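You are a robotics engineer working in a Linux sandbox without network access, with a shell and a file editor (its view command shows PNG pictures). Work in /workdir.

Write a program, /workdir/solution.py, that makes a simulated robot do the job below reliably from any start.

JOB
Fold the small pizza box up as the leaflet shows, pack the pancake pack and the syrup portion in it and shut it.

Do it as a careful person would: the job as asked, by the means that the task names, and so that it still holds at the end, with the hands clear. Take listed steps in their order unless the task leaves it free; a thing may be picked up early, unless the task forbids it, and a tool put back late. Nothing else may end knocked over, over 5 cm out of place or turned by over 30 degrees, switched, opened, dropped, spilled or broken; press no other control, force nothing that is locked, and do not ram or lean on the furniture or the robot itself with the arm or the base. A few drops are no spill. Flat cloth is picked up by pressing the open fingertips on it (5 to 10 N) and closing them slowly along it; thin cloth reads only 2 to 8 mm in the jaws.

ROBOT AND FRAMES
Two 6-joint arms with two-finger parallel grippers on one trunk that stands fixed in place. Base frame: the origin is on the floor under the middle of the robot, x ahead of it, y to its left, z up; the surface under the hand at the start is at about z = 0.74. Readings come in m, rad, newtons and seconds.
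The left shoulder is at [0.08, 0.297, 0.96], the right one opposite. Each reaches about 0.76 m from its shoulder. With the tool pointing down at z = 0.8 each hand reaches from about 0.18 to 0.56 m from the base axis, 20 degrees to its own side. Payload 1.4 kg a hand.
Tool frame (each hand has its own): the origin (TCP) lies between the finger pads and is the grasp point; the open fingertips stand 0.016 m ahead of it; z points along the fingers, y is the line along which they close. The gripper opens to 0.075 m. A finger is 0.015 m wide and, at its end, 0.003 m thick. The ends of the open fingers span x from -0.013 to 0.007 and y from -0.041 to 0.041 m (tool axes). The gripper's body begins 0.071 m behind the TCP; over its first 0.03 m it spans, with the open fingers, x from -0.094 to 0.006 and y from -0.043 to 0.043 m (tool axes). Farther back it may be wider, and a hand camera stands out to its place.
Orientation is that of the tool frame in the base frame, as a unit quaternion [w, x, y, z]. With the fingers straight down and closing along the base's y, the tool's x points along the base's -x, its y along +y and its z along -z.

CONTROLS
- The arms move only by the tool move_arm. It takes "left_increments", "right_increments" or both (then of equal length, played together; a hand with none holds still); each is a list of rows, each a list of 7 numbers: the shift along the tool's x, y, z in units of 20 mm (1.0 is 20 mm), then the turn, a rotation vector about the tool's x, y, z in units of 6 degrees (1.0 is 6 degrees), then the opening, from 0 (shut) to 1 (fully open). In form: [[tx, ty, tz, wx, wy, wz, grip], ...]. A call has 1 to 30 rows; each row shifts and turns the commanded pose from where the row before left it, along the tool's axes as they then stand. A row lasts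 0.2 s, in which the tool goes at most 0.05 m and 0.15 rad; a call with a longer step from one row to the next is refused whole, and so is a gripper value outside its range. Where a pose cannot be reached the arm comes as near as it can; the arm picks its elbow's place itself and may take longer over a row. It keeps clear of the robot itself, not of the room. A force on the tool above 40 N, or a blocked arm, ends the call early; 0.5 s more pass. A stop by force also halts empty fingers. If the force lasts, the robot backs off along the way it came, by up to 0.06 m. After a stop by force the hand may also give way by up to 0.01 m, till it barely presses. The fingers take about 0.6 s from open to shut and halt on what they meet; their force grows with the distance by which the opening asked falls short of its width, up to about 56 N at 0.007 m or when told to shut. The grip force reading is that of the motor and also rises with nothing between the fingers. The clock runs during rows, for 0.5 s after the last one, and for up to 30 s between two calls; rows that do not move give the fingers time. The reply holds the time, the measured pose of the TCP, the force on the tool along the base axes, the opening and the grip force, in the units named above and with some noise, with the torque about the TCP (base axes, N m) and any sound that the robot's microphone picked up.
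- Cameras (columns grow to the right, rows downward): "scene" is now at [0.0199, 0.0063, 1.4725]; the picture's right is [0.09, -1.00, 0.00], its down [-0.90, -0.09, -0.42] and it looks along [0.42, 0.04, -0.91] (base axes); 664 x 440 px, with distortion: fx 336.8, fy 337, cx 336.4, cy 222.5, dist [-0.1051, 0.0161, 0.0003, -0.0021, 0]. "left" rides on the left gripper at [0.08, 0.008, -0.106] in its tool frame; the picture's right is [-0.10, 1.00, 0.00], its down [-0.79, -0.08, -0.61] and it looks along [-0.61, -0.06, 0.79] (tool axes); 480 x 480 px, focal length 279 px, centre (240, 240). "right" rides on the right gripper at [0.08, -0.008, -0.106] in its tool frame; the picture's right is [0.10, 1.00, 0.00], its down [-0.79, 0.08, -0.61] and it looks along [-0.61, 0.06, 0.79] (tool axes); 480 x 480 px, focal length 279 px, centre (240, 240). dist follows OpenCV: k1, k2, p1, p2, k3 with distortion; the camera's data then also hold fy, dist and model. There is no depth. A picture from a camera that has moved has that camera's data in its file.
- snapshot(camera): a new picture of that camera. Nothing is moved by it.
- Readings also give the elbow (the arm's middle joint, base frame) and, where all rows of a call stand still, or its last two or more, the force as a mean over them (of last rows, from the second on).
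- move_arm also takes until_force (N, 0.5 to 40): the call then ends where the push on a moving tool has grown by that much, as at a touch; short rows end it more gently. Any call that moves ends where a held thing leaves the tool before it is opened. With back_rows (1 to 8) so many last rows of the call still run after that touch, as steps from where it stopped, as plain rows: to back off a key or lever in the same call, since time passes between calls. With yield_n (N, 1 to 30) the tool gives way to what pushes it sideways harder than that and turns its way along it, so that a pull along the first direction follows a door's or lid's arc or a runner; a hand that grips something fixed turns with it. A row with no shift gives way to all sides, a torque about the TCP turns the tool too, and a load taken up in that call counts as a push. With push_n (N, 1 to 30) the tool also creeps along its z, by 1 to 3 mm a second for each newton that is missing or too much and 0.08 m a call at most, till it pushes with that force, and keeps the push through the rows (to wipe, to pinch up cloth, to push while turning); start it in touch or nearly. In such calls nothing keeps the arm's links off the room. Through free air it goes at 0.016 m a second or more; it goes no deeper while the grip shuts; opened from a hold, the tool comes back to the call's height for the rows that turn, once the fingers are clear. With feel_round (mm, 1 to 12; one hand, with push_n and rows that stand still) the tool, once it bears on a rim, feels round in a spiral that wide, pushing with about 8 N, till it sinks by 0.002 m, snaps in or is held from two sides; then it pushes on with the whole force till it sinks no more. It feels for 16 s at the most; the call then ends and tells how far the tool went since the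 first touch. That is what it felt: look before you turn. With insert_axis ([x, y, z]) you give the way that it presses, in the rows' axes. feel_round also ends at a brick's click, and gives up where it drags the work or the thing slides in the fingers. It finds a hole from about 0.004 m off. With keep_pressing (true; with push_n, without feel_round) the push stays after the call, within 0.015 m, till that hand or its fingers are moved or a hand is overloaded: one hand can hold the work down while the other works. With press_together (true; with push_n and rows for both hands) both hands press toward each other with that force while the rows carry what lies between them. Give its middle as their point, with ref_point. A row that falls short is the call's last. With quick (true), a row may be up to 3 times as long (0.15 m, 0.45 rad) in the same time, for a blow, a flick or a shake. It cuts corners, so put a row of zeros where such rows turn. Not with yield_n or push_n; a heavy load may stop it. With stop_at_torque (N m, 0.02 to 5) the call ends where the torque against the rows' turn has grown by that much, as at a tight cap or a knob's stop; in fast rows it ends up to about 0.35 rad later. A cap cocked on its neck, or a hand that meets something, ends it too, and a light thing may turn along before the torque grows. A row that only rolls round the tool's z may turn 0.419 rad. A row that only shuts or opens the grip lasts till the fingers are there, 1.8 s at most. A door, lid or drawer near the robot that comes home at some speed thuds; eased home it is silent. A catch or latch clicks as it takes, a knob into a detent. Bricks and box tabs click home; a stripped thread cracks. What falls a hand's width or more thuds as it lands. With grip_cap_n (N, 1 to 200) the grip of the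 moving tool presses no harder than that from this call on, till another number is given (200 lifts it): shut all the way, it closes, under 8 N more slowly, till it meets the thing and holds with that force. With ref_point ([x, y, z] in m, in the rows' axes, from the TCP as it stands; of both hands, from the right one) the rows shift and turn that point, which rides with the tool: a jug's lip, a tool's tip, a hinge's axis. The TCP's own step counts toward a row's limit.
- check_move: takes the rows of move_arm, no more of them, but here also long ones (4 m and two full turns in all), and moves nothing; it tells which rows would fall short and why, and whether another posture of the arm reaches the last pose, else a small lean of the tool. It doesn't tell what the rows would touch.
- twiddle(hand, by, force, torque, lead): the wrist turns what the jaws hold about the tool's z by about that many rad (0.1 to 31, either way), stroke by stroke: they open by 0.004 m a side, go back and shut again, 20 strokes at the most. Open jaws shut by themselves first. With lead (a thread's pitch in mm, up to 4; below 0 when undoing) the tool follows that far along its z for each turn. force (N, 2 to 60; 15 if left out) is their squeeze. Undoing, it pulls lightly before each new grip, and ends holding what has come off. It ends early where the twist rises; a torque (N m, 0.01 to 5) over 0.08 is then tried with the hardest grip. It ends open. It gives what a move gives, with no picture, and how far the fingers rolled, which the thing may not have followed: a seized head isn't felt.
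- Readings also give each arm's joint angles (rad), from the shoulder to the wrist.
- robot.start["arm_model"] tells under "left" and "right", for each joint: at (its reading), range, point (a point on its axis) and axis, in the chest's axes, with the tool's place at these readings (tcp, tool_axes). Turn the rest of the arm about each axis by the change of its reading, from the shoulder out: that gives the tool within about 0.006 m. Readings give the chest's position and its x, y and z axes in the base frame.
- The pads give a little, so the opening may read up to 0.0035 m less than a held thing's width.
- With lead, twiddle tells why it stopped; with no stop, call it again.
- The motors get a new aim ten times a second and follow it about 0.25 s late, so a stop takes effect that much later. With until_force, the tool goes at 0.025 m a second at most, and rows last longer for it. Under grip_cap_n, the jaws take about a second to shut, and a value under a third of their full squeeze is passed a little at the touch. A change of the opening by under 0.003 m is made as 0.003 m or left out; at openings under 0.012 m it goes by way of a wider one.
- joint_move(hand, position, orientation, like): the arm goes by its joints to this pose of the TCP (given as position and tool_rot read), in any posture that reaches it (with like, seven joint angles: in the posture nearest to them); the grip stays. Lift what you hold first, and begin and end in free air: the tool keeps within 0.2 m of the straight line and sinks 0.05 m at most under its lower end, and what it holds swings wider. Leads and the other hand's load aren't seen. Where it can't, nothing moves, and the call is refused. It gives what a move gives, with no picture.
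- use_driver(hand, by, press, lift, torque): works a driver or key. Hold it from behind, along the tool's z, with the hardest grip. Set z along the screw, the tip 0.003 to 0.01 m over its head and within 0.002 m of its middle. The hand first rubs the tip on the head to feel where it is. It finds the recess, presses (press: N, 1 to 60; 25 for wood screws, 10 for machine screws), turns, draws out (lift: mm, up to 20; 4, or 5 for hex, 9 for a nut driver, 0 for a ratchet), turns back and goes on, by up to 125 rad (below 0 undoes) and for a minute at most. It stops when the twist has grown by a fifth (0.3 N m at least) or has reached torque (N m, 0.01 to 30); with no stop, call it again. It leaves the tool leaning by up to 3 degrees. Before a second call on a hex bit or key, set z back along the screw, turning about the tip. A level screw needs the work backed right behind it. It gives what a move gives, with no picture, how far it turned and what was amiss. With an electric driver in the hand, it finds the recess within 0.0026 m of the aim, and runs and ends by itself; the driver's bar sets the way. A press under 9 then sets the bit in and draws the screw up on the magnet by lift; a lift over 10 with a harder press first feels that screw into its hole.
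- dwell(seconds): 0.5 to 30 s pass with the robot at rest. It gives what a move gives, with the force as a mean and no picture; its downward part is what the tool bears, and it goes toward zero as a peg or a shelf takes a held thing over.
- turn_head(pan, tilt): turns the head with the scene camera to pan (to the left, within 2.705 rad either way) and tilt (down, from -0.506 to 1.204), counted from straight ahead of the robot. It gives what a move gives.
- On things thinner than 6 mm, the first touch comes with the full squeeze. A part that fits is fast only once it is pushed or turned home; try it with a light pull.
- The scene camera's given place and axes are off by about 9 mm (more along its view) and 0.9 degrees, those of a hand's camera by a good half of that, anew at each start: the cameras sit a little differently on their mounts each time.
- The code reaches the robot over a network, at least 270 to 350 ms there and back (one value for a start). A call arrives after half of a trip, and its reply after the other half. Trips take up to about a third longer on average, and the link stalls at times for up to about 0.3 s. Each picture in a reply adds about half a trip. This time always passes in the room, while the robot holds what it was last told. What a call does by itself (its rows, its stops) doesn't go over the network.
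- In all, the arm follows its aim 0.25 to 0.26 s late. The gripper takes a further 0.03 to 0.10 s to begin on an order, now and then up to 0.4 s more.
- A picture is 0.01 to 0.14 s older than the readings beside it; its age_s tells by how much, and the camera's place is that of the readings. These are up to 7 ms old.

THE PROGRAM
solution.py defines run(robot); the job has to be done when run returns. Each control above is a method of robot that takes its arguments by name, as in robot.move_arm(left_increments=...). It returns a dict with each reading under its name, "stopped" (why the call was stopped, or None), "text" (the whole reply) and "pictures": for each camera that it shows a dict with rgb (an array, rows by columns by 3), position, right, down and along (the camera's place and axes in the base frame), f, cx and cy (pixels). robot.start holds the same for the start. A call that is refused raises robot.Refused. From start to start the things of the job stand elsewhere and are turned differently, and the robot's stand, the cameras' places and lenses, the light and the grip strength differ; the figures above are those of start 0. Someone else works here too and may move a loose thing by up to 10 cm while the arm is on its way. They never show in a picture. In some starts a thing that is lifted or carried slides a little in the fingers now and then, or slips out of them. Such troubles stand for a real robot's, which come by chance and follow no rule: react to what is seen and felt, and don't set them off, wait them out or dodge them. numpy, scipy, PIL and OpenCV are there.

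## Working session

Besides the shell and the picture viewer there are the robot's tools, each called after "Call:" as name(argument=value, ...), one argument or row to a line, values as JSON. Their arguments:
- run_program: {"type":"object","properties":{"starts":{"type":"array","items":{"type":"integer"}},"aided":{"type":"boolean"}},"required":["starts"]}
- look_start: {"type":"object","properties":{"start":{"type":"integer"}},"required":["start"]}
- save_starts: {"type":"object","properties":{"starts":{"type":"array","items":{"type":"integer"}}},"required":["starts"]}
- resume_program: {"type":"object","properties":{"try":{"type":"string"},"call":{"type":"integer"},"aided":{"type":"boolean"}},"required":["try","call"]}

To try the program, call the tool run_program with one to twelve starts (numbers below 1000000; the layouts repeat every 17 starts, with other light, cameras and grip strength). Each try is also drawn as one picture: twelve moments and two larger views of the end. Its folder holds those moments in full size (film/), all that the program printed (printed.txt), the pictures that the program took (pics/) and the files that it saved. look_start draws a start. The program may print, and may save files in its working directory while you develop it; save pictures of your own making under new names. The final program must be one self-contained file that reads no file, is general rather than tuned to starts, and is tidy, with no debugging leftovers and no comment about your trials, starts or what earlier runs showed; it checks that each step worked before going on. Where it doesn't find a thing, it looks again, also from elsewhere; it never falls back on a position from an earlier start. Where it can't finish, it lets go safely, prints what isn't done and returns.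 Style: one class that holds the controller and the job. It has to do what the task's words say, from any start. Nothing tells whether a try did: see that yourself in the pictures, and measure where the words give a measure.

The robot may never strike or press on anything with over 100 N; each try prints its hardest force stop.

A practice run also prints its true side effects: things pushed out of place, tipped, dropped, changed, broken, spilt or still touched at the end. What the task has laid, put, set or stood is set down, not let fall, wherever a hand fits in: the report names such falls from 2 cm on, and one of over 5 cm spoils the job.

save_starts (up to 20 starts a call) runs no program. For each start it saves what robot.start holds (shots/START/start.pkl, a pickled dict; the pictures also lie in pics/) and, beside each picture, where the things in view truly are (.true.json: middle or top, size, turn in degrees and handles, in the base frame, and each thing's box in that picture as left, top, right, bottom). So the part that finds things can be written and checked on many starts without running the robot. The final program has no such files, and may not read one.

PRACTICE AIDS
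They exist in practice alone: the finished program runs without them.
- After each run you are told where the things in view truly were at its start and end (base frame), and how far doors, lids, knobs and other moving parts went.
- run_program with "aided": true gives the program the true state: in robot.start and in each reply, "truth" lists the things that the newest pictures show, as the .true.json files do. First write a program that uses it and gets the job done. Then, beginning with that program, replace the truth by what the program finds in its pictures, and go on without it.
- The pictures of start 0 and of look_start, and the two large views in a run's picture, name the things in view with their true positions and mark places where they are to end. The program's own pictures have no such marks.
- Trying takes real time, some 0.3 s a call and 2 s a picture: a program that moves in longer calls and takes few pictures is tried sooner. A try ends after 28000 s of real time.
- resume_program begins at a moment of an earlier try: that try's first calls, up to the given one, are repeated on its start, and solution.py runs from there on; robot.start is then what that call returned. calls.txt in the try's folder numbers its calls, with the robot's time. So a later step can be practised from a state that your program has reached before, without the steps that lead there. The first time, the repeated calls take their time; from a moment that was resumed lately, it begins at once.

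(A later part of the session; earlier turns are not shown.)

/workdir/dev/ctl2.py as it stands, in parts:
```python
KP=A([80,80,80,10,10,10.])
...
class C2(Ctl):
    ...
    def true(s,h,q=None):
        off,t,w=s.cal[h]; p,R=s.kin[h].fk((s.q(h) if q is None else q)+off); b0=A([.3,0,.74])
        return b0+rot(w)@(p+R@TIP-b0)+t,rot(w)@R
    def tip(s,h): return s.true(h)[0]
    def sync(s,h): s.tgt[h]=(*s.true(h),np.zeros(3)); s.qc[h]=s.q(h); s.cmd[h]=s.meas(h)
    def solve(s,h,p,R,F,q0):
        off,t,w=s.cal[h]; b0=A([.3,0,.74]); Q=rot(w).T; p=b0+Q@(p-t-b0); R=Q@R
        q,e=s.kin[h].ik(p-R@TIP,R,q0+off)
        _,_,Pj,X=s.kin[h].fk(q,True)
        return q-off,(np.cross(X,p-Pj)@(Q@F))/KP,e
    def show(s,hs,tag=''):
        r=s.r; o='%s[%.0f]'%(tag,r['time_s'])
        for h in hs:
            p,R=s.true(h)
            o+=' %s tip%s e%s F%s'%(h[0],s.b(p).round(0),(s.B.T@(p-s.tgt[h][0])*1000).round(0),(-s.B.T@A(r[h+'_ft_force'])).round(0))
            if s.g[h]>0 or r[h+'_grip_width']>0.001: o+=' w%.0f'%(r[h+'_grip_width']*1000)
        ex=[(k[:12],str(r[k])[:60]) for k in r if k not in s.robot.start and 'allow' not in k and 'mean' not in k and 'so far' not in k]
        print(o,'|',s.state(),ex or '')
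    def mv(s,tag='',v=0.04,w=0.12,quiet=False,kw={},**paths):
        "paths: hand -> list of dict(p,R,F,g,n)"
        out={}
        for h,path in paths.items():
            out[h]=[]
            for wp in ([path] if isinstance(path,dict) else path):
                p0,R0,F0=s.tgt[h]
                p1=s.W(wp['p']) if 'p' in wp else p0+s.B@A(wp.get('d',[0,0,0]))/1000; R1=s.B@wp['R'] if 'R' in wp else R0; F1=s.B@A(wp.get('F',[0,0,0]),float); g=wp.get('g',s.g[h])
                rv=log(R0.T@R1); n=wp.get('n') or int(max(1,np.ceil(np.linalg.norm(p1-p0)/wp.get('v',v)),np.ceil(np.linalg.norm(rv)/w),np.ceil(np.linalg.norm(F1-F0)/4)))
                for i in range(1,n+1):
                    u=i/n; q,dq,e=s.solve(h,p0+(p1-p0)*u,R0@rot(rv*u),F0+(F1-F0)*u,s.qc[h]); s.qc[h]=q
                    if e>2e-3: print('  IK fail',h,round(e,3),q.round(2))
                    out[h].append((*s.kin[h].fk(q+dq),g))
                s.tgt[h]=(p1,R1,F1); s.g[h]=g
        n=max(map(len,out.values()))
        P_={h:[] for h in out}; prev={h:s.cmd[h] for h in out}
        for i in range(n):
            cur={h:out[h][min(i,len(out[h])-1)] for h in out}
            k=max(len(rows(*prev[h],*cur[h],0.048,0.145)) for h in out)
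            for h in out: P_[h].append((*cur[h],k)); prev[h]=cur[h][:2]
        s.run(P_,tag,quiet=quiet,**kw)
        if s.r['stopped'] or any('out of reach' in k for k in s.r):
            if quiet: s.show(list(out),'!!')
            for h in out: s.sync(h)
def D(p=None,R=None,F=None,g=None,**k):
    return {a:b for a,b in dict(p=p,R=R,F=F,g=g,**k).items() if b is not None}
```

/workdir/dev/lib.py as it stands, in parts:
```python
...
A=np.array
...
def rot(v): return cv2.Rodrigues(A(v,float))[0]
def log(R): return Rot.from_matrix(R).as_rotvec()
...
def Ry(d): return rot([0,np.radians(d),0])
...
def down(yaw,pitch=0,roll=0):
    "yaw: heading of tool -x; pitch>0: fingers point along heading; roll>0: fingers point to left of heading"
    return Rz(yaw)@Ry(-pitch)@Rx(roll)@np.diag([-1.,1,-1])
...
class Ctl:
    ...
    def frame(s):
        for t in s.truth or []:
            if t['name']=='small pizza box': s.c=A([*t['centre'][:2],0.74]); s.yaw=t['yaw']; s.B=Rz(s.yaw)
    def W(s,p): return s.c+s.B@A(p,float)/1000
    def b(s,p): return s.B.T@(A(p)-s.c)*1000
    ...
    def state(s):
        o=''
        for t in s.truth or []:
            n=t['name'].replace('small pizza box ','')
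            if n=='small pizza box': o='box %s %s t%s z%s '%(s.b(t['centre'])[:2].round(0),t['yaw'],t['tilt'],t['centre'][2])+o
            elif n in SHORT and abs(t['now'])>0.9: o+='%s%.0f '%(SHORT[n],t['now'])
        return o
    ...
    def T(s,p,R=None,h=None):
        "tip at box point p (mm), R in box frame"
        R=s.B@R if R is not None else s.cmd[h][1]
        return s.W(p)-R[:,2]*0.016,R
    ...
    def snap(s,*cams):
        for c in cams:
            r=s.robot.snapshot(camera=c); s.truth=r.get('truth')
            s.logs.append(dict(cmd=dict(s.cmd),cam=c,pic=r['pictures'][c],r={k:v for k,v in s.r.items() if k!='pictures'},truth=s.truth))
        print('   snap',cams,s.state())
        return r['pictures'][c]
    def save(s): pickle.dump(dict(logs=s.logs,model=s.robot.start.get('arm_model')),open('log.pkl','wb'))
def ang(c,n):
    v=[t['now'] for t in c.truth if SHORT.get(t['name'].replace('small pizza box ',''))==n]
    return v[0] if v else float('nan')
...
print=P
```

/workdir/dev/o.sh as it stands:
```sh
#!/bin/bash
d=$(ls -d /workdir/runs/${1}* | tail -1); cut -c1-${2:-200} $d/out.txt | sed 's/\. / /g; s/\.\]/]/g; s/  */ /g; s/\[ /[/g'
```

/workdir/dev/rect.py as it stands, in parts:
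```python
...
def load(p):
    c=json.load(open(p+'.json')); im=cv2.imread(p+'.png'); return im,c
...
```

Call:
run_program(
  starts=[15],
  aided=true,
)

```text
start 15: the program ran to its end; ended at 29 s after 21 calls; force stops 0; side effects: none; picture: runs/013_start15/film.png
truly, at the start (base frame, m): small pizza box middle [0.366, 0.077, 0.741], turned -177.0 degrees; pancake pack middle [0.451, 0.386, 0.751], turned 76.0 degrees; small pizza box inside top [0.366, 0.075, 0.743], turned -177.0 degrees; syrup portion middle [0.339, -0.407, 0.749], turned 131.0 degrees; small pizza box lid flap middle [0.384, -0.244, 0.741], turned to 0.0 degrees (shut 90.0, open 0.0); small pizza box right lid wing middle [0.282, -0.151, 0.741], turned to 0.0 degrees (shut 90.0, open 0.0); small pizza box inner wall middle [0.356, 0.246, 0.741], turned to -0.0 degrees (shut 90.0, open 0.0); small pizza box wall top middle [0.358, 0.218, 0.741], turned to -0.0 degrees (shut 90.0, open 0.0); small pizza box lid middle [0.378, -0.142, 0.741], turned to 0.0 degrees (shut 90.0, open 0.0); small pizza box right front ear middle [0.252, 0.183, 0.741], turned to -0.0 degrees (shut 90.0, open 0.0); small pizza box front wall middle [0.359, 0.189, 0.741], turned to -0.0 degrees (shut 90.0, open 0.0); small pizza box left lid wing middle [0.475, -0.14, 0.741], turned to 0.0 degrees (shut 90.0, open 0.0)
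truly, at the end (base frame, m): small pizza box middle [0.321, 0.063, 0.741], turned -170.0 degrees; pancake pack middle [0.451, 0.386, 0.751], turned 76.0 degrees; small pizza box inside top [0.322, 0.062, 0.743], turned -170.0 degrees; syrup portion middle [0.339, -0.407, 0.749], turned 131.0 degrees; small pizza box right side middle [0.216, 0.046, 0.742], turned to 0.0 degrees (shut 90.0, open 0.0); small pizza box left side middle [0.427, 0.081, 0.742], turned to 0.0 degrees (shut 90.0, open 0.0); small pizza box right front ear middle [0.197, 0.157, 0.742], turned to 0.1 degrees (shut 90.0, open 0.0); small pizza box front wall middle [0.303, 0.174, 0.742], turned to 0.0 degrees (shut 90.0, open 0.0); small pizza box left front ear middle [0.408, 0.192, 0.742], turned to 0.2 degrees (shut 90.0, open 0.0); small pizza box left back ear middle [0.445, -0.029, 0.742], turned to 0.1 degrees (shut 90.0, open 0.0); small pizza box right back ear middle [0.234, -0.065, 0.742], turned to 0.4 degrees (shut 90.0, open 0.0); small pizza box wall top middle [0.298, 0.203, 0.742], turned to 0.0 degrees (shut 90.0, open 0.0); small pizza box back wall middle [0.34, -0.047, 0.741], turned to -0.0 degrees (shut 90.0, open 0.0); small pizza box inner wall middle [0.293, 0.231, 0.742], turned to 0.0 degrees (shut 90.0, open 0.0); small pizza box left lid wing middle [0.454, -0.14, 0.742], turned to 0.0 degrees (shut 90.0, open 0.0); small pizza box right lid wing middle [0.263, -0.172, 0.742], turned to 0.0 degrees (shut 90.0, open 0.0)
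truly, parts that move: small pizza box lid flap turns from 90 (shut) to 0 (open) degrees: 0 at the start, 0 to 0 on the way, 0 at the end; small pizza box right lid wing turns from 90 (shut) to 0 (open) degrees: 0 at the start, 0 to 0 on the way, 0 at the end; small pizza box inner wall turns from 90 (shut) to 0 (open) degrees: -0 at the start, -0 to -0 on the way, 0 at the end; small pizza box wall top turns from 90 (shut) to 0 (open) degrees: -0 at the start, -0 to -0 on the way, 0 at the end; small pizza box lid turns from 90 (shut) to 0 (open) degrees: 0 at the start, 0 to 0 on the way, 0 at the end; small pizza box right front ear turns from 90 (shut) to 0 (open) degrees: -0 at the start, -0 to 0.1 on the way, 0.1 at the end; small pizza box front wall turns from 90 (shut) to 0 (open) degrees: -0 at the start, -0 to -0 on the way, 0 at the end; small pizza box left lid wing turns from 90 (shut) to 0 (open) degrees: 0 at the start, 0 to 0 on the way, 0 at the end
```

```bash
cd /workdir; dev/o.sh 013
```

```text
[5] l tip[-127 -3 21] e[-1 -2 4] F[-1 1 1] w45 r tip[125 0 20] e[-1 -0 2] F[-0 0 -1] w45 | box [0 0] -177.0 t0 z0.741 
[7] l tip[-125 -4 2] e[1 -3 -1] F[-0 0 -4] w45 r tip[126 -0 5] e[0 -1 2] F[-0 -1 -4] w45 | box [0 0] -177.0 t0 z0.741 
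[9] l tip[-108 -2 2] e[2 -1 0] F[10 -1 -1] w46 r tip[102 -3 6] e[-9 -3 3] F[-8 -1 -2] w46 | box [-3 0] -177.0 t0 z0.742 
 snap ('left', 'right') box [-3 0] -177.0 t0 z0.742 
4[12] l tip[-106 -1 3] e[4 -0 -2] F[7 0 1] w46 r tip[103 1 7] e[-7 0 0] F[-7 1 0] w46 | box [-1 3] -176.0 t0 z0.742 
8[13] l tip[-48 -6 10] e[62 -5 1] F[2 0 -3] w45 r tip[55 -6 28] e[-54 -7 18] F[1 1 1] w45 | box [38 11] -172.0 t0 z0.741 
12[15] l tip[-22 -11 13] e[87 -10 0] F[2 -1 -1] w45 r tip[41 -10 37] e[-68 -10 23] F[1 0 1] w45 | box [45 11] -171.0 t0 z0.741 
16[16] l tip[-3 -15 16] e[105 -14 -0] F[3 -1 1] w45 r tip[28 -11 46] e[-80 -12 29] F[-0 1 1] w45 | box [46 12] -170.0 t0 z0.741 
20[18] l tip[-3 -16 16] e[104 -15 -4] F[-1 0 0] w45 r tip[29 -11 48] e[-79 -11 27] F[-0 1 1] w45 | box [46 12] -170.0 t0 z0.741 
25[19] l tip[-8 -14 21] e[98 -13 -2] F[3 -2 -0] w45 r tip[30 -9 51] e[-75 -10 26] F[-1 -0 0] w45 | box [46 12] -170.0 t0 z0.741 
30[21] l tip[-11 -13 24] e[92 -12 -4] F[0 0 0] w45 r tip[34 -9 52] e[-70 -10 24] F[-0 0 1] w45 | box [46 12] -170.0 t0 z0.741 
38[22] l tip[-26 -9 29] e[74 -8 -4] F[3 -1 1] w45 r tip[42 -8 53] e[-57 -8 19] F[1 1 -0] w45 | box [46 12] -170.0 t0 z0.741 
46[24] l tip[-31 -10 34] e[64 -9 -5] F[2 -1 1] w45 r tip[43 -8 57] e[-51 -8 17] F[0 2 -1] w45 | box [46 12] -170.0 t0 z0.741 
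55[25] l tip[-31 -9 38] e[57 -8 -6] F[2 0 -0] w45 r tip[43 -7 61] e[-45 -7 16] F[0 -1 -1] w45 | box [46 12] -170.0 t0 z0.741 
 snap ('left', 'right', 'scene') box [46 12] -170.0 t0 z0.741 
[28] l tip[-111 -2 44] e[3 -1 -0] F[-3 1 0] w45 r tip[112 -2 42] e[-2 -2 -3] F[2 2 0] w45 | box [46 12] -170.0 t0 z0.741 
 snap ('scene',) box [46 12] -170.0 t0 z0.741 
```

```bash
cd /workdir; ls runs/013_start15/pics | head -20; python3 - <<'E'
import cv2,glob,numpy as np
fs=sorted(glob.glob('/workdir/runs/013_start15/pics/*.png'))
fs=[f for f in fs if 'scene' not in f and '/000' not in f][:2]
print(fs)
ims=[cv2.resize(cv2.imread(f)[150:400,115:365],None,fx=3,fy=3,interpolation=cv2.INTER_CUBIC) for f in fs]
ims=[(255*(im/255.)**0.6).astype(np.uint8) for im in ims]
cv2.imwrite('/workdir/tmp/a.png',np.hstack(ims))
E
```

```text
000_left.json
000_left.png
000_right.json
000_right.png
000_scene.json
000_scene.png
006_left.json
006_left.png
007_right.json
007_right.png
021_left.json
021_left.png
022_right.json
022_right.png
023_scene.json
023_scene.png
025_scene.json
025_scene.png
['/workdir/runs/013_start15/pics/006_left.png', '/workdir/runs/013_start15/pics/007_right.png']
```

View /workdir/tmp/a.png

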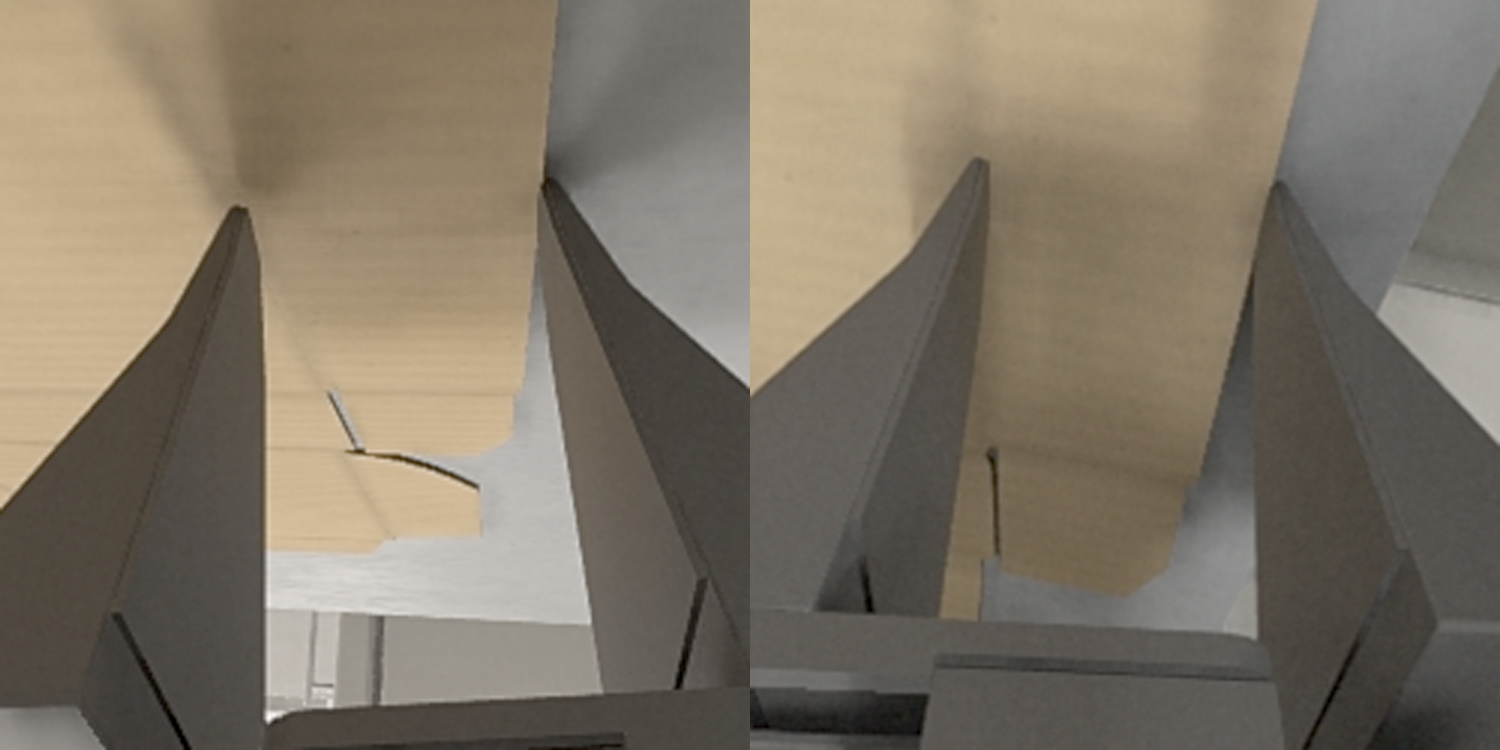

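```bash
cd /workdir; cat dev/e9.py dev/e10.py; for r in 010 011; do echo == $r; dev/o.sh $r 260 | tail -32; done
```

```text
def run(robot):
    c=C2(robot)
    c.mv(left=D([0,-40,120],down(180-45,20),g=0),right=D([0,380,100],down(180,0,0),g=0),quiet=True)
    c.mv(left=D([0,118,15],down(180-55,30)),quiet=True)
    c.mv(left=[D([0,118,3],v=0.005),D(F=[0,0,-6]),D(F=[0,0,-20])])
    c.frame()
    R=down(180,0,15)
    c.mv(right=D([0,358,15],R),quiet=True)
    c.mv(right=[D([0,358,0],v=0.005),D(F=[0,0,-3])],quiet=True)
    c.mv(right=[D([0,346,0],F=[0,-2,-2],v=0.004),D(F=[0,-7,-1])])
    for th in [3,6,10,15,20,25,30,35,40,45,50]:
        a=np.radians(th); u=A([0,np.cos(a),np.sin(a)]); n=A([0,-np.sin(a),np.cos(a)])
        c.mv(right=D(A([0,140.6,0.])+205*u,down(180,0,15+th*0.4),F=-7*u+1*n,n=3),tag=str(th))
        if th in (20,40,50): c.snap('right')
        if ang(c,'LID')<1 and th>8: break
    c.mv(right=D(d=[0,0,0]))
    c.mv(right=D(d=[0,50,0]))
    c.snap('right','left')
    c.r=robot.dwell(seconds=20); c.snap('right','left','scene')
    c.save()
def run(robot):
    c=C2(robot)
    c.mv(left=D([0,-40,120],down(180-45,20),g=0),right=D([0,380,100],down(180,0,0),g=0),quiet=True)
    c.mv(left=D([0,118,15],down(180-55,30)),quiet=True)
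    c.mv(left=[D([0,118,3],v=0.005),D(F=[0,0,-6]),D(F=[0,0,-25])])
    c.frame()
    for name,R,g,N,follow in [('roll0 N7',down(180,0,0),0,7,0),('roll0 N12',down(180,0,0),0,12,0),('pad',down(180,0,10),0.3,7,0),('camside',down(90,-15,0),0,7,0),('follow',down(180,0,0),0,7,-1),('roll-10',down(180,0,-10),0,7,0)]:
        o=R@A([0,-g*37.5,0]); o*=-1 if o[1]>0 else 1
        c.mv(right=[D(o+[0,365,40],R,g=g),D(o+[0,360,15],R)],quiet=True)
        c.mv(right=[D(o+[0,360,0],v=0.005),D(F=[0,0,-3])],quiet=True)
        c.mv(right=[D(o+[0,346,0],F=[0,-2,-2],v=0.004),D(F=[0,-N,-1])],tag=name)
        res=[]
        for th in list(range(2,30,2)):
            a=np.radians(th); u=A([0,np.cos(a),np.sin(a)]); n=A([0,-np.sin(a),np.cos(a)])
            c.mv(right=D(o+A([0,140.6,0.])+205*u,Rx(follow*th*-1)@R,F=-N*u+0.5*n,n=4),quiet=True)
            f=-c.B.T@A(c.r['right_ft_force'])
            res.append('%.1f/%.1f(%.0f,%.1f)'%(ang(c,'LID'),ang(c,'FL'),-f@u,f@n))
            if ang(c,'LID')<th-6 and th>6: break
        else:
            print(*res); break
        print(*res)
        c.mv(right=D(d=[0,30,10]),quiet=True)
    c.mv(right=D(d=[0,0,0]))
    c.mv(right=D(d=[0,50,0]))
    c.r=robot.dwell(seconds=20); c.snap('right','left','scene')
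    c.save()
== 010
[8] l tip[5 114 0] e[5 -4 -3] F[-1 -1 -20] | box [0 0] -177.0 t0 z0.741 
[13] r tip[-0 340 -0] e[-0 -6 -0] F[-1 -7 -1] | box [0 0] -177.0 t0 z0.741 
3[14] r tip[0 339 12] e[0 -6 1] F[-2 -5 -1] | box [0 0] -177.0 t0 z0.741 LID4 
6[16] r tip[-0 338 22] e[-0 -6 0] F[0 -6 -0] | box [0 0] -177.0 t0 z0.741 LID6 
10[17] r tip[0 337 35] e[0 -6 -1] F[2 -5 1] | box [0 0] -177.0 t0 z0.741 FL2 LID10 
15[18] r tip[7 310 56] e[7 -29 3] F[-1 -0 0] | box [0 0] -177.0 t0 z0.741 FL1 
[20] r tip[1 339 52] e[1 1 -1] F[3 -0 1] | box [0 0] -177.0 t0 z0.741 FL1 
[21] r tip[-1 389 54] e[-1 -0 0] F[-1 -0 -1] | box [0 0] -177.0 t0 z0.741 FL1 
 snap ('right', 'left') box [0 0] -177.0 t0 z0.741 FL1 
 snap ('right', 'left', 'scene') box [0 0] -177.0 t0 z0.741 
== 011
[8] l tip[7 113 -2] e[7 -5 -5] F[-1 -2 -26] | box [0 0] -177.0 t0 z0.741 
roll0 N7[13] r tip[1 341 -2] e[1 -5 -2] F[0 -7 1] | box [0 0] -177.0 t0 z0.741 
1.7/0.5(6,1.4) 3.6/1.5(5,1.4) 5.4/2.3(5,1.6) 7.1/2.3(5,1.4) 9.0/2.3(6,1.1) 11.0/2.3(6,1.0) 12.8/2.6(5,1.3) 14.7/3.2(5,1.8) 16.7/3.3(6,0.7) 18.4/3.3(5,1.7) 20.5/3.3(6,1.1) 22.6/3.3(5,0.3) 24.2/3.3(5,1.2) 26.7/3.4(7,0.7)
[38] r tip[-0 323 95] e[-0 1 -2] F[0 0 0] | box [0 0] -177.0 t0 z0.741 FL1 LID5 
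[39] r tip[-1 370 93] e[-1 -1 -3] F[-1 -0 -0] | box [0 0] -177.0 t0 z0.741 FL1 LID5 
 snap ('right', 'left', 'scene') box [0 0] -177.0 t0 z0.741 FL1 LID5 
```

```bash
cd /workdir; cat > dev/e13.py <<'E'
def off(R,g,sgn):
    o=R@A([0,g*37.5,0]); return o*(-1 if o[0]*sgn>0 else 1)
def run(robot):
    c=C2(robot)
    RL=down(90+15,25,0)
    c.mv(left=D([-65,0,80],RL,g=0),right=D([150,100,100],down(270,0,0),g=0),quiet=True)
    c.mv(left=D([-65,0,15]),right=D([150,0,50]),quiet=True)
    c.mv(left=[D([-65,0,3],v=0.005),D(F=[0,0,-6]),D(F=[0,0,-28])])
    for name,R,g,N,Pz in [('out r0',down(270,0,0),0,7,3),('out r0 P10',down(270,0,0),0,7,10),('out r-15 P10',down(270,0,-15),0,7,10),('pad r-8 P10',down(270,0,-8),.6,7,10),('pad r-20 P10',down(270,0,-20),.3,7,10),('out r+10 P10',down(270,0,10),0,7,10),('out r0 P10 N12',down(270,0,0),0,12,10)]:
        c.frame(); o=off(R,g,1); e=132.5+(2 if g==0 else 0)
        c.mv(right=[D(o+[150,0,40],R,g=g),D(o+[145,0,15],R),D(n=2)],left=D(F=[0,0,-28]),quiet=True)
        c.mv(right=[D(o+[143,0,0],v=0.005),D(F=[0,0,-3])],quiet=True); z0=c.b(c.tip('right'))-o
        c.mv(right=[D(o+[e,0,0],F=[-2,0,-3],v=0.004),D(F=[-3,0,-Pz]),D(F=[-N,0,-Pz],n=3)],left=D(F=[N/3,0,-28]),quiet=True); z1=c.b(c.tip('right'))-o
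        res=[]
        for z,fz in [(0,-Pz/2),(0,-1),(1,1),(2,1),(3,1),(5,1),(7,1),(10,1),(14,1),(18,1)]:
            c.mv(right=D(o+[e-51+np.sqrt(51**2-z*z),0,z],R,F=[-N,0,fz],n=2),quiet=True)
            t=c.b(c.tip('right'))-o; f=-c.B.T@A(c.r['right_ft_force'])
            res.append('%.1f(x%.0f z%.1f F%.0f,%.0f)'%(51*np.sin(np.radians(ang(c,'RS'))),t[0],t[2],f[0],f[2]))
            if t[0]<115: break
        print(name,z0.round(1),z1.round(1),*res,c.state())
        c.mv(right=D(d=[10,0,15]),left=D(F=[0,0,-28]),quiet=True)
    c.snap('right')
    c.save()
E
cat dev/lib.py dev/ctl2.py dev/e13.py > solution.py
```

```text
(no output)
```

Call:
run_program(
  starts=[15],
  aided=true,
)

```text
start 15: the program ran to its end; ended at 114 s after 74 calls; force stops 2, the hardest at 44 N; side effects: pancake box is still touched; picture: runs/014_start15/film.png
truly, at the start (base frame, m): small pizza box middle [0.366, 0.077, 0.741], turned -177.0 degrees; pancake pack middle [0.451, 0.386, 0.751], turned 76.0 degrees; small pizza box inside top [0.366, 0.075, 0.743], turned -177.0 degrees; syrup portion middle [0.339, -0.407, 0.749], turned 131.0 degrees; small pizza box lid flap middle [0.384, -0.244, 0.741], turned to 0.0 degrees (shut 90.0, open 0.0); small pizza box right lid wing middle [0.282, -0.151, 0.741], turned to 0.0 degrees (shut 90.0, open 0.0); small pizza box inner wall middle [0.356, 0.246, 0.741], turned to -0.0 degrees (shut 90.0, open 0.0); small pizza box wall top middle [0.358, 0.218, 0.741], turned to -0.0 degrees (shut 90.0, open 0.0); small pizza box lid middle [0.378, -0.142, 0.741], turned to 0.0 degrees (shut 90.0, open 0.0); small pizza box right front ear middle [0.252, 0.183, 0.741], turned to -0.0 degrees (shut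 90.0, open 0.0); small pizza box front wall middle [0.359, 0.189, 0.741], turned to -0.0 degrees (shut 90.0, open 0.0); small pizza box left lid wing middle [0.475, -0.14, 0.741], turned to 0.0 degrees (shut 90.0, open 0.0)
truly, at the end (base frame, m): small pizza box middle [0.43, 0.078, 0.741], turned 177.0 degrees; pancake pack middle [0.451, 0.386, 0.751], turned 76.0 degrees; small pizza box inside top [0.43, 0.076, 0.743], turned 177.0 degrees; syrup portion middle [0.339, -0.407, 0.749], turned 131.0 degrees; small pizza box right side middle [0.323, 0.082, 0.741], turned to 0.0 degrees (shut 90.0, open 0.0); small pizza box left side middle [0.537, 0.073, 0.742], turned to 0.1 degrees (shut 90.0, open 0.0); small pizza box front wall middle [0.435, 0.19, 0.741], turned to 0.0 degrees (shut 90.0, open 0.0); small pizza box back wall middle [0.425, -0.035, 0.741], turned to 0.1 degrees (shut 90.0, open 0.0); small pizza box right back ear middle [0.318, -0.029, 0.742], turned to 0.3 degrees (shut 90.0, open 0.0); small pizza box wall top middle [0.436, 0.219, 0.742], turned to 0.0 degrees (shut 90.0, open 0.0); small pizza box left front ear middle [0.542, 0.185, 0.742], turned to 0.2 degrees (shut 90.0, open 0.0); small pizza box left back ear middle [0.532, -0.039, 0.742], turned to 0.1 degrees (shut 90.0, open 0.0); small pizza box right front ear middle [0.328, 0.195, 0.742], turned to 0.3 degrees (shut 90.0, open 0.0); small pizza box inner wall middle [0.437, 0.247, 0.742], turned to 0.0 degrees (shut 90.0, open 0.0); small pizza box lid middle [0.42, -0.141, 0.741], turned to -0.0 degrees (shut 90.0, open 0.0); small pizza box right lid wing middle [0.323, -0.14, 0.742], turned to 0.0 degrees (shut 90.0, open 0.0)
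truly, parts that move: small pizza box lid flap turns from 90 (shut) to 0 (open) degrees: 0 at the start, 0 to 0 on the way, 0 at the end; small pizza box right lid wing turns from 90 (shut) to 0 (open) degrees: 0 at the start, 0 to 0 on the way, 0 at the end; small pizza box inner wall turns from 90 (shut) to 0 (open) degrees: -0 at the start, -0 to -0 on the way, 0 at the end; small pizza box wall top turns from 90 (shut) to 0 (open) degrees: -0 at the start, -0 to -0 on the way, 0 at the end; small pizza box lid turns from 90 (shut) to 0 (open) degrees: 0 at the start, -0.1 to 0 on the way, -0 at the end; small pizza box right front ear turns from 90 (shut) to 0 (open) degrees: -0 at the start, -0 to 0.3 on the way, 0.3 at the end; small pizza box front wall turns from 90 (shut) to 0 (open) degrees: -0 at the start, -0 to -0 on the way, 0 at the end; small pizza box left lid wing turns from 90 (shut) to 0 (open) degrees: 0 at the start, 0 to 0 on the way, 0 at the end
```

```bash
cd /workdir; dev/o.sh 014 420
```

```text
[9] l tip[-56 -3 -4] e[9 -3 -7] F[1 -2 -24] | box [0 0] -177.0 t0 z0.741 
out r0 [143.8 -1 1.5] [129.6 -2.7 1.3] -0.0(x130 z1.5 F-6,-2) -0.0(x130 z1.5 F-7,-1) 0.7(x129 z2.8 F-5,1) 0.8(x130 z2.7 F-6,1) 1.1(x129 z2.9 F-6,0) 1.5(x129 z3.7 F-5,2) 2.7(x129 z4.5 F-8,1) 4.8(x129 z7.0 F-6,2) 0.5(x92 z18.1 F0,-0) box [0 0] -177.0 t0 z0.741 
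out r0 P10 [143.8 -1.8 1.6] [138.9 -3.6 1.4] 0.4(x130 z1.4 F-8,-4) 0.5(x129 z1.6 F-7,0) 1.0(x130 z2.7 F-5,1) 1.1(x130 z2.5 F-7,0) 2.4(x129 z3.9 F-6,1) 3.0(x129 z4.5 F-7,1) 3.3(x129 z4.6 F-4,2) 4.9(x129 z6.6 F-7,2) 6.7(x128 z9.2 F-5,2) 0.2(x92 z21.6 F-0,1) box [0 0] -177.0 t0 z0.741 
!![49] r tip[140 0 36] e[-5 0 21] F[3 1 1] l tip[-56 -4 -4] e[9 -4 -7] F[0 -1 -26] | box [0 0] -177.0 t0 z0.741 [('right hand o', "row 3 (row 3: the arm would meet the robot's body; short by ")]
!![50] r tip[140 0 36] e[-3 0 36] F[2 0 -0] | box [0 0] -177.0 t0 z0.741 [('right hand o', "row 1 (row 1: the arm would meet the robot's body; short by ")]
!![52] r tip[136 -3 24] e[2 -3 24] F[0 0 -1] l tip[-63 4 3] e[-7 9 7] F[-1 1 -3] | box [0 0] -177.0 t0 z0.741 [('stopped in r', 'the force on the tool passed its limit at 44 N (the readings')]
out r-15 P10 [140.3 0.4 35.6] [136.1 -3.4 23.5] -0.0(x107 z5.4 F-1,-1) box [0 0] -177.0 t0 z0.741 
!![64] r tip[105 -2 5] e[-6 -2 2] F[-5 -1 -5] w45 | box [0 0] -177.0 t0 z0.741 [('right hand o', 'row 1 (row 1: the arm would meet the other arm; short by 0.0')]
!![65] r tip[105 -2 5] e[-5 -2 1] F[-6 -1 -6] w45 | box [0 0] -177.0 t0 z0.741 [('right hand o', 'row 1 (row 1: the arm would meet the other arm; short by 0.0')]
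!![66] r tip[105 -2 5] e[-5 -2 -0] F[-7 -1 -5] w45 | box [0 0] -177.0 t0 z0.741 [('right hand o', 'row 1 (row 1: the arm would meet the other arm; short by 0.0')]
!![67] r tip[105 -2 5] e[-6 -2 -1] F[-7 -1 -6] w45 | box [0 0] -177.0 t0 z0.741 [('right hand o', 'row 1 (row 1: the arm would meet the other arm; short by 0.0')]
!![68] r tip[105 -2 5] e[-5 -2 -3] F[-8 -1 -5] w45 | box [0 0] -177.0 t0 z0.741 [('right hand o', 'row 1 (row 1: the arm would meet the other arm; short by 0.0')]
!![69] r tip[105 -2 5] e[-5 -2 -5] F[-6 -1 -5] w45 | box [0 0] -177.0 t0 z0.741 [('right hand o', 'row 1 (row 1: the arm would meet the other arm; short by 0.0')]
!![70] r tip[105 -2 5] e[-5 -2 -8] F[-7 -2 -6] w45 | box [0 0] -177.0 t0 z0.741 [('right hand o', 'row 1 (row 1: the arm would meet the other arm; short by 0.0')]
!![72] r tip[105 -2 5] e[-4 -2 -12] F[-7 -2 -6] w45 | box [0 0] -177.0 t0 z0.741 [('right hand o', 'row 1 (row 1: the arm would meet the other arm; short by 0.0')]
!![73] r tip[105 -2 5] e[-2 -2 -16] F[-6 -1 -6] w45 | box [0 0] -177.0 t0 z0.741 [('right hand o', 'row 1 (row 1: the arm would meet the other arm; short by 0.0')]
pad r-8 P10 [142.2 -0.2 2 ] [137.8 -1.6 0.4] -0.0(x127 z1.8 F-7,-6) -0.0(x127 z1.9 F-5,-5) -0.0(x127 z1.9 F-6,-6) -0.0(x127 z1.9 F-7,-5) -0.0(x127 z1.9 F-7,-6) -0.0(x127 z1.9 F-8,-5) -0.0(x127 z1.9 F-6,-5) -0.0(x127 z1.9 F-7,-6) -0.0(x127 z1.9 F-7,-6) -0.0(x127 z1.9 F-6,-6) box [0 0] -177.0 t0 z0.741 
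pad r-20 P10 [113.8 -0.6 6.3] [100.5 -3 6.3] 0.0(x80 z7.8 F-4,-5) box [0 0] -177.0 t0 z0.741 
!![85] r tip[120 0 27] e[-25 0 12] F[-0 -1 -1] l tip[-54 -1 -8] e[9 -5 -11] F[1 -1 -27] | box [0 0] -177.0 t0 z0.741 [('right hand o', 'row 5 (row 5: the arm would meet the other arm; short by 0.0')]
!![89] r tip[139 2 3] e[5 2 3] F[0 -0 0] l tip[-65 7 3] e[-11 8 11] F[-0 0 -3] | box [-1 1] -177.0 t0 z0.741 [('left hand ou', 'row 5 (row 5: the arm would meet the other arm; short by 0.0'), ('stopped in r', 'the force on the tool passed its limit at 42 N (the readings')]
!![91] r tip[126 -2 2] e[-9 -2 2] F[-5 -2 -4] | box [-4 1] -177.0 t0 z0.742 [('right hand o', 'row 2 (row 2: the arm would meet the other arm; short by 0.0')]
!![92] r tip[126 -2 2] e[-9 -2 2] F[-6 -1 -4] | box [-5 1] -177.0 t0 z0.741 [('right hand o', 'row 1 (row 1: the arm would meet the other arm; short by 0.0')]
!![93] r tip[125 -2 2] e[-9 -2 1] F[-5 -2 -5] | box [-5 1] -177.0 t0 z0.741 [('right hand o', 'row 1 (row 1: the arm would meet the other arm; short by 0.0')]
!![94] r tip[125 -2 2] e[-9 -2 -0] F[-5 -1 -4] | box [-5 1] -177.0 t0 z0.741 [('right hand o', 'row 1 (row 1: the arm would meet the other arm; short by 0.0')]
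!![95] r tip[125 -2 2] e[-9 -2 -1] F[-5 -1 -3] | box [-5 1] -177.0 t0 z0.741 [('right hand o', 'row 1 (row 1: the arm would meet the other arm; short by 0.0')]
!![96] r tip[125 -2 2] e[-9 -2 -3] F[-5 -1 -5] | box [-5 1] -177.0 t0 z0.741 [('right hand o', 'row 1 (row 1: the arm would meet the other arm; short by 0.0')]
!![97] r tip[125 -2 2] e[-9 -2 -5] F[-5 -2 -4] | box [-5 1] -177.0 t0 z0.741 [('right hand o', 'row 1 (row 1: the arm would meet the other arm; short by 0.0')]
!![98] r tip[125 -2 2] e[-8 -2 -8] F[-5 -2 -4] | box [-5 1] -177.0 t0 z0.741 [('right hand o', 'row 1 (row 1: the arm would meet the other arm; short by 0.0')]
!![99] r tip[125 -2 2] e[-7 -2 -12] F[-6 -1 -5] | box [-5 1] -177.0 t0 z0.741 [('right hand o', 'row 1 (row 1: the arm would meet the other arm; short by 0.0')]
!![100] r tip[125 -2 2] e[-6 -2 -16] F[-6 -1 -5] | box [-5 1] -177.0 t0 z0.741 [('right hand o', 'row 1 (row 1: the arm would meet the other arm; short by 0.0')]
out r+10 P10 [139.1 0.2 1.7] [139.3 2 2.8] -0.0(x126 z1.7 F-5,-4) -0.0(x126 z1.8 F-6,-4) -0.0(x125 z1.7 F-5,-5) -0.0(x125 z1.7 F-5,-4) -0.0(x125 z1.7 F-5,-3) -0.0(x125 z1.7 F-5,-5) -0.0(x125 z1.7 F-5,-4) -0.0(x125 z1.7 F-5,-4) -0.0(x125 z1.7 F-6,-5) -0.0(x125 z1.7 F-6,-5) box [-5 1] -177.0 t0 z0.741 
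!![102] r tip[126 -1 2] e[-9 1 -15] F[-2 1 0] l tip[-62 4 0] e[3 -3 -3] F[0 -1 -15] | box [-5 1] -177.0 t0 z0.741 [('left hand ou', 'row 4 (row 4: the arm would meet the other arm; short by 0.0')]
!![104] r tip[127 -6 19] e[-18 -6 4] F[1 -1 -1] l tip[-62 9 4] e[-4 6 3] F[-1 1 -6] | box [-1 1] -177.0 t0 z0.741 RS1 [('left hand ou', 'row 7 (row 7: the arm would meet the other arm; short by 0.0'), ('stopped in r', 'the arm was blocked (hand on something outside); the command')]
!![110] r tip[136 2 3] e[2 2 3] F[-0 -0 -1] l tip[-64 12 4] e[-3 3 1] F[-1 1 -4] | box [-2 2] -177.0 t0 z0.742 RS1 [('right hand o', 'row 7 (row 7: the arm would meet the other arm; short by 0.0'), ('stopped in r', 'the arm was blocked (hand on something outside); the command')]
out r0 P10 N12 [139.8 0.9 1.8] [136.3 1.8 3.3] 0.2(x77 z2.5 F-3,-0) box [-53 1] 178.0 t0 z0.741 
 snap ('right',) box [-59 1] 177.0 t0 z0.741 
```

```bash
cd /workdir; ls runs/014_start15/film; python3 -c "
import pickle,numpy as np
np.set_printoptions(precision=4,suppress=True)
m=pickle.load(open('shots/15/start.pkl','rb'))['arm_model']['left']
for k in m: print(k,np.array(m[k]).tolist())"
```

```text
00_0s.png
01_12s.png
02_23s.png
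03_29s.png
04_40s.png
05_50s.png
06_62s.png
07_73s.png
08_87s.png
09_93s.png
10_104s.png
11_114s.png
at [-0.67614, 0.08325, 0.0, 1.56155, 1.48789, 1.57987, -0.67527]
range [[-2.58309, 3.01942], [-1.53589, 2.05949], [0.0, 0.0], [0.03491, 3.05433], [-1.53589, 1.53589], [0.03491, 3.10669], [-2.05949, 2.05949]]
point [[0.06, 0.3, -0.0409], [0.0756, 0.3125, 0.0], [0.0756, 0.3125, 0.0], [0.0927, 0.3262, 0.2631], [0.2868, 0.4819, 0.3048], [0.3181, 0.507, 0.2312], [0.2873, 0.4828, 0.1955]]
axis [[0.0, 0.0, -1.0], [-0.6257, 0.78, 0.0], [0.0, 0.0, 0.0], [-0.6257, 0.78, 0.0], [-0.6257, 0.78, 0.0], [0.78, 0.6257, 0.0089], [-0.0013, -0.0126, 0.9999]]
slides [False, False, False, False, False, False, False]
tcp [0.2435, 0.4844, 0.0645]
tool_axes [[-1.0, -0.0008, -0.0014], [-0.0008, 0.9999, 0.0126], [0.0013, 0.0126, -0.9999]]
```

View /workdir/runs/014_start15/film.png

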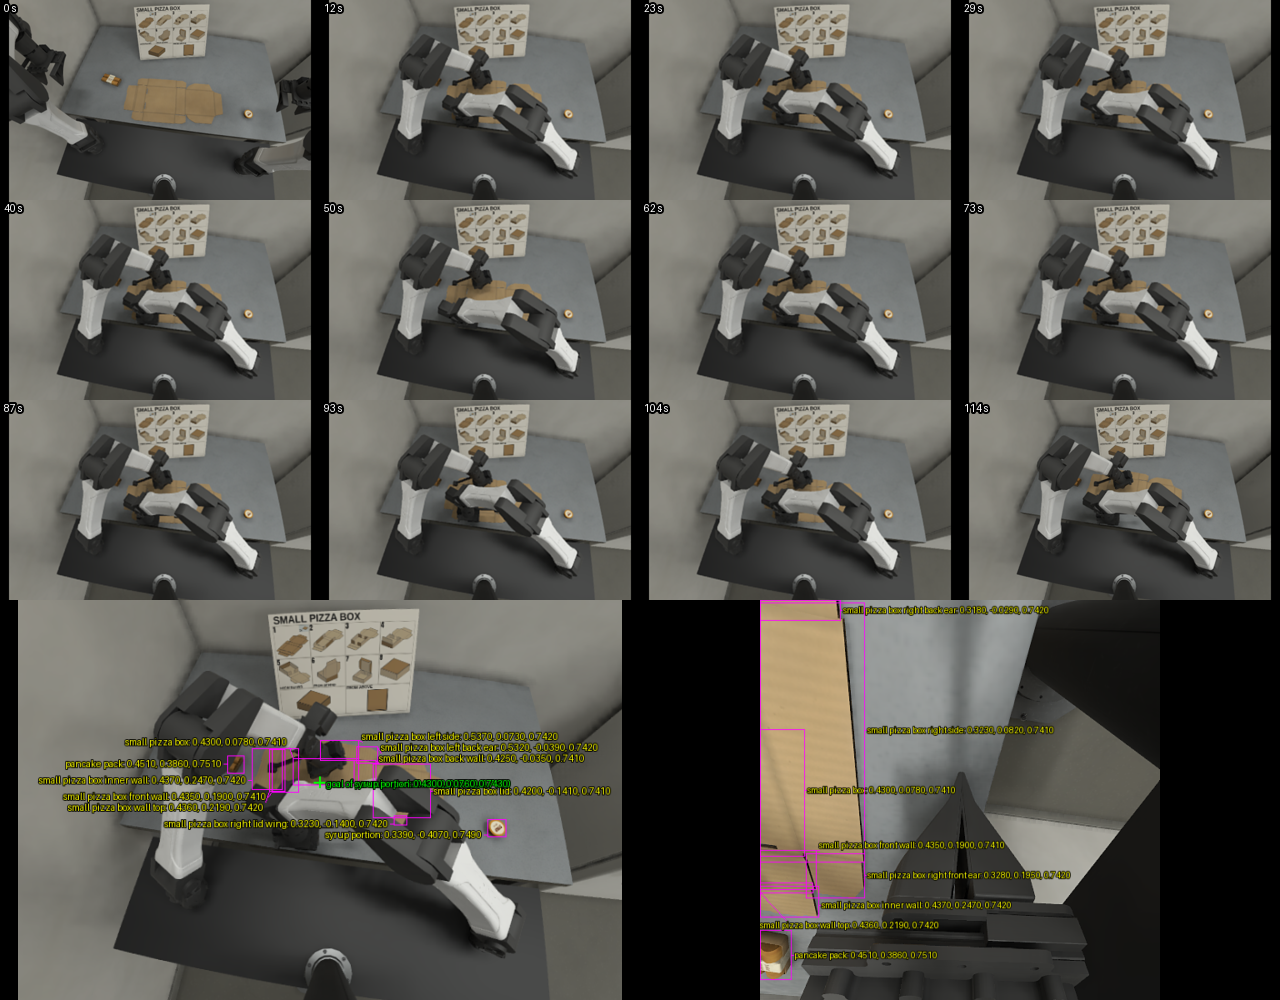

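```bash
cd /workdir; python3 - <<'E'
s=open('dev/ctl2.py').read()
s=s.replace("s.tgt[h]=(*s.true(h),np.zeros(3))","s.tgt[h]=(*s.true(h),np.zeros(6))")
s=s.replace("return q-off,(np.cross(X,p-Pj)@(Q@F))/KP,e","return q-off,(np.cross(X,p-Pj)@(Q@F[:3])+X@(Q@F[3:]))/KP,e")
a=s.index("                p1=s.W(wp['p'])"); b=s.index("                    if e>2e-3")
s=s[:a]+"""                at=A(wp.get('at',[0,0,0]))/1000; R1=s.B@wp['R'] if 'R' in wp else R0; p0=p0+R0@at
                p1=s.W(wp['p']) if 'p' in wp else p0+s.B@A(wp.get('d',[0,0,0]))/1000; F1=s.B@A(wp.get('F',[0,0,0]),float); g=wp.get('g',s.g[h])
                F1=np.r_[F1,np.cross(R1@at,F1)+s.B@A(wp.get('M',[0,0,0]))]
                rv=log(R0.T@R1); n=wp.get('n') or int(max(1,np.ceil(np.linalg.norm(p1-p0)/wp.get('v',v)),np.ceil(np.linalg.norm(rv)/wp.get('w',w)),np.ceil(np.linalg.norm(F1-F0)/4)))
                for i in range(1,n+1):
                    u=i/n; Ru=R0@rot(rv*u); q,dq,e=s.solve(h,p0+(p1-p0)*u-Ru@at,Ru,F0+(F1-F0)*u,s.qc[h]); s.qc[h]=q
"""+s[b:]
s=s.replace("s.tgt[h]=(p1,R1,F1); s.g[h]=g","s.tgt[h]=(p1-R1@at,R1,F1); s.g[h]=g")
s=s.replace("o+=' w%.0f'%(r[h+'_grip_width']*1000)","o+=' w%.0f/%.0fN'%(r[h+'_grip_width']*1000,r[h+'_finger_force'])\n            o+=' r%s'%np.degrees(s.B.T@log(R@s.tgt[h][1].T)).round(0)")
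open('dev/ctl2.py','w').write(s)
E
cat > dev/e14.py <<'E'
def run(robot):
    c=C2(robot); h='left'
    for sg,name,Y in ((1,'RS',-30),(-1,'LS',-30)):
        c.frame()
        R0=down(90,5 if sg>0 else 10,0); sy=np.sign((R0@[0,1,0])[0]*sg)   # +sy*y = outer finger
        Rr=lambda rho:Ry(-sg*rho)@R0
        inner=lambda w:[0,-sy*w/2,0]
        XA=132.5-66
        c.mv(left=[D([sg*XA,Y,70],Rr(-2),g=1,at=inner(75)),D([sg*XA,Y,15],at=inner(75)),D(n=2)],quiet=True)
        c.mv(left=[D([sg*XA,Y,3],at=inner(75),v=.005),D(F=[0,0,-6],at=inner(75)),D(F=[0,0,-20],at=inner(60))],tag='press')
        c.mv(left=[D([sg*XA,Y,3],F=[0,0,-20],at=inner(66),g=0,n=8)],kw=dict(grip_cap_n=15),tag='pinch')
        c.snap('left')
        for th in (0,4,8,14,20,28,36,45,55):
            a=np.radians(th); bx=81.5-XA+51*np.cos(a); bz=51*np.sin(a)-3; w=np.hypot(bx,bz); rho=np.degrees(np.arctan2(bz,bx))
            c.mv(left=D([sg*XA,Y,3],Rr(rho),F=[0,0,-20],M=[0,-sg*min(.25,th/80),0],at=inner(w),n=3),tag=str(th))
            if c.r['left_grip_width']<0.02: break
        c.snap('left')
        c.mv(left=D(F=[0,0,-10],at=inner(w),g=1,n=4),kw=dict(grip_cap_n=200),tag='open')
        c.mv(left=[D(at=inner(w)),D(d=[0,0,60])],tag='free')
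        if ang(c,name)>15:
            for over in (0,10,20,30):
                c.frame()
                c.mv(left=[D([sg*100,Y,70],Rr(-10),g=1),D([sg*100,Y,8])],quiet=True)
                c.mv(left=[D([sg*82,Y,6],g=0,n=10),D([sg*82,Y,6],Rr(0))],kw=dict(grip_cap_n=30),tag='clamp')
                c.mv(left=D([sg*82,Y,6],Rr(over),M=[0,-sg*.25,0],w=.05),tag='over%d'%over)
                c.mv(left=[D([sg*82,Y,6],Rr(0),g=.7,n=4),D(d=[0,0,60])],kw=dict(grip_cap_n=200),tag='  free')
        c.snap('left','scene')
    c.save()
E
cat dev/lib.py dev/ctl2.py dev/e14.py > solution.py
```

```text
(no output)
```

Call:
run_program(
  starts=[15],
  aided=true,
)

```text
start 15: the program ran to its end; ended at 52 s after 32 calls; force stops 0; side effects: none; picture: runs/015_start15/film.png
truly, at the start (base frame, m): small pizza box middle [0.366, 0.077, 0.741], turned -177.0 degrees; pancake pack middle [0.451, 0.386, 0.751], turned 76.0 degrees; small pizza box inside top [0.366, 0.075, 0.743], turned -177.0 degrees; syrup portion middle [0.339, -0.407, 0.749], turned 131.0 degrees; small pizza box lid flap middle [0.384, -0.244, 0.741], turned to 0.0 degrees (shut 90.0, open 0.0); small pizza box right lid wing middle [0.282, -0.151, 0.741], turned to 0.0 degrees (shut 90.0, open 0.0); small pizza box inner wall middle [0.356, 0.246, 0.741], turned to -0.0 degrees (shut 90.0, open 0.0); small pizza box wall top middle [0.358, 0.218, 0.741], turned to -0.0 degrees (shut 90.0, open 0.0); small pizza box lid middle [0.378, -0.142, 0.741], turned to 0.0 degrees (shut 90.0, open 0.0); small pizza box right front ear middle [0.252, 0.183, 0.741], turned to -0.0 degrees (shut 90.0, open 0.0); small pizza box front wall middle [0.359, 0.189, 0.741], turned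 to -0.0 degrees (shut 90.0, open 0.0); small pizza box left lid wing middle [0.475, -0.14, 0.741], turned to 0.0 degrees (shut 90.0, open 0.0)
truly, at the end (base frame, m): small pizza box middle [0.363, 0.076, 0.741], turned -175.0 degrees; pancake pack middle [0.451, 0.386, 0.751], turned 76.0 degrees; small pizza box inside top [0.363, 0.074, 0.743], turned -175.0 degrees; syrup portion middle [0.339, -0.407, 0.749], turned 131.0 degrees; small pizza box left side middle [0.47, 0.086, 0.743], turned to 2.6 degrees (shut 90.0, open 0.0); small pizza box left front ear middle [0.459, 0.198, 0.743], turned to 0.1 degrees (shut 90.0, open 0.0); small pizza box front wall middle [0.353, 0.188, 0.742], turned to 0.0 degrees (shut 90.0, open 0.0); small pizza box left back ear middle [0.48, -0.026, 0.743], turned to 0.3 degrees (shut 90.0, open 0.0); small pizza box wall top middle [0.35, 0.216, 0.742], turned to -0.0 degrees (shut 90.0, open 0.0); small pizza box inner wall middle [0.347, 0.245, 0.742], turned to -0.0 degrees (shut 90.0, open 0.0); small pizza box back wall middle [0.373, -0.036, 0.741], turned to 0.0 degrees (shut 90.0, open 0.0); small pizza box right side middle [0.256, 0.066, 0.743], turned to 3.6 degrees (shut 90.0, open 0.0); small pizza box right front ear middle [0.246, 0.178, 0.743], turned to -0.0 degrees (shut 90.0, open 0.0); small pizza box right back ear middle [0.267, -0.045, 0.743], turned to 0.0 degrees (shut 90.0, open 0.0); small pizza box left lid wing middle [0.48, -0.137, 0.742], turned to 0.2 degrees (shut 90.0, open 0.0); small pizza box lid middle [0.383, -0.143, 0.741], turned to 0.0 degrees (shut 90.0, open 0.0)
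truly, parts that move: small pizza box lid flap turns from 90 (shut) to 0 (open) degrees: 0 at the start, 0 to 0 on the way, 0 at the end; small pizza box right lid wing turns from 90 (shut) to 0 (open) degrees: 0 at the start, 0 to 0.1 on the way, 0.1 at the end; small pizza box inner wall turns from 90 (shut) to 0 (open) degrees: -0 at the start, -0 to -0 on the way, -0 at the end; small pizza box wall top turns from 90 (shut) to 0 (open) degrees: -0 at the start, -0 to -0 on the way, -0 at the end; small pizza box lid turns from 90 (shut) to 0 (open) degrees: 0 at the start, 0 to 0 on the way, 0 at the end; small pizza box right front ear turns from 90 (shut) to 0 (open) degrees: -0 at the start, -0 to -0 on the way, -0 at the end; small pizza box front wall turns from 90 (shut) to 0 (open) degrees: -0 at the start, -0 to 0.1 on the way, 0 at the end; small pizza box left lid wing turns from 90 (shut) to 0 (open) degrees: 0 at the start, 0 to 0.2 on the way, 0.2 at the end
```

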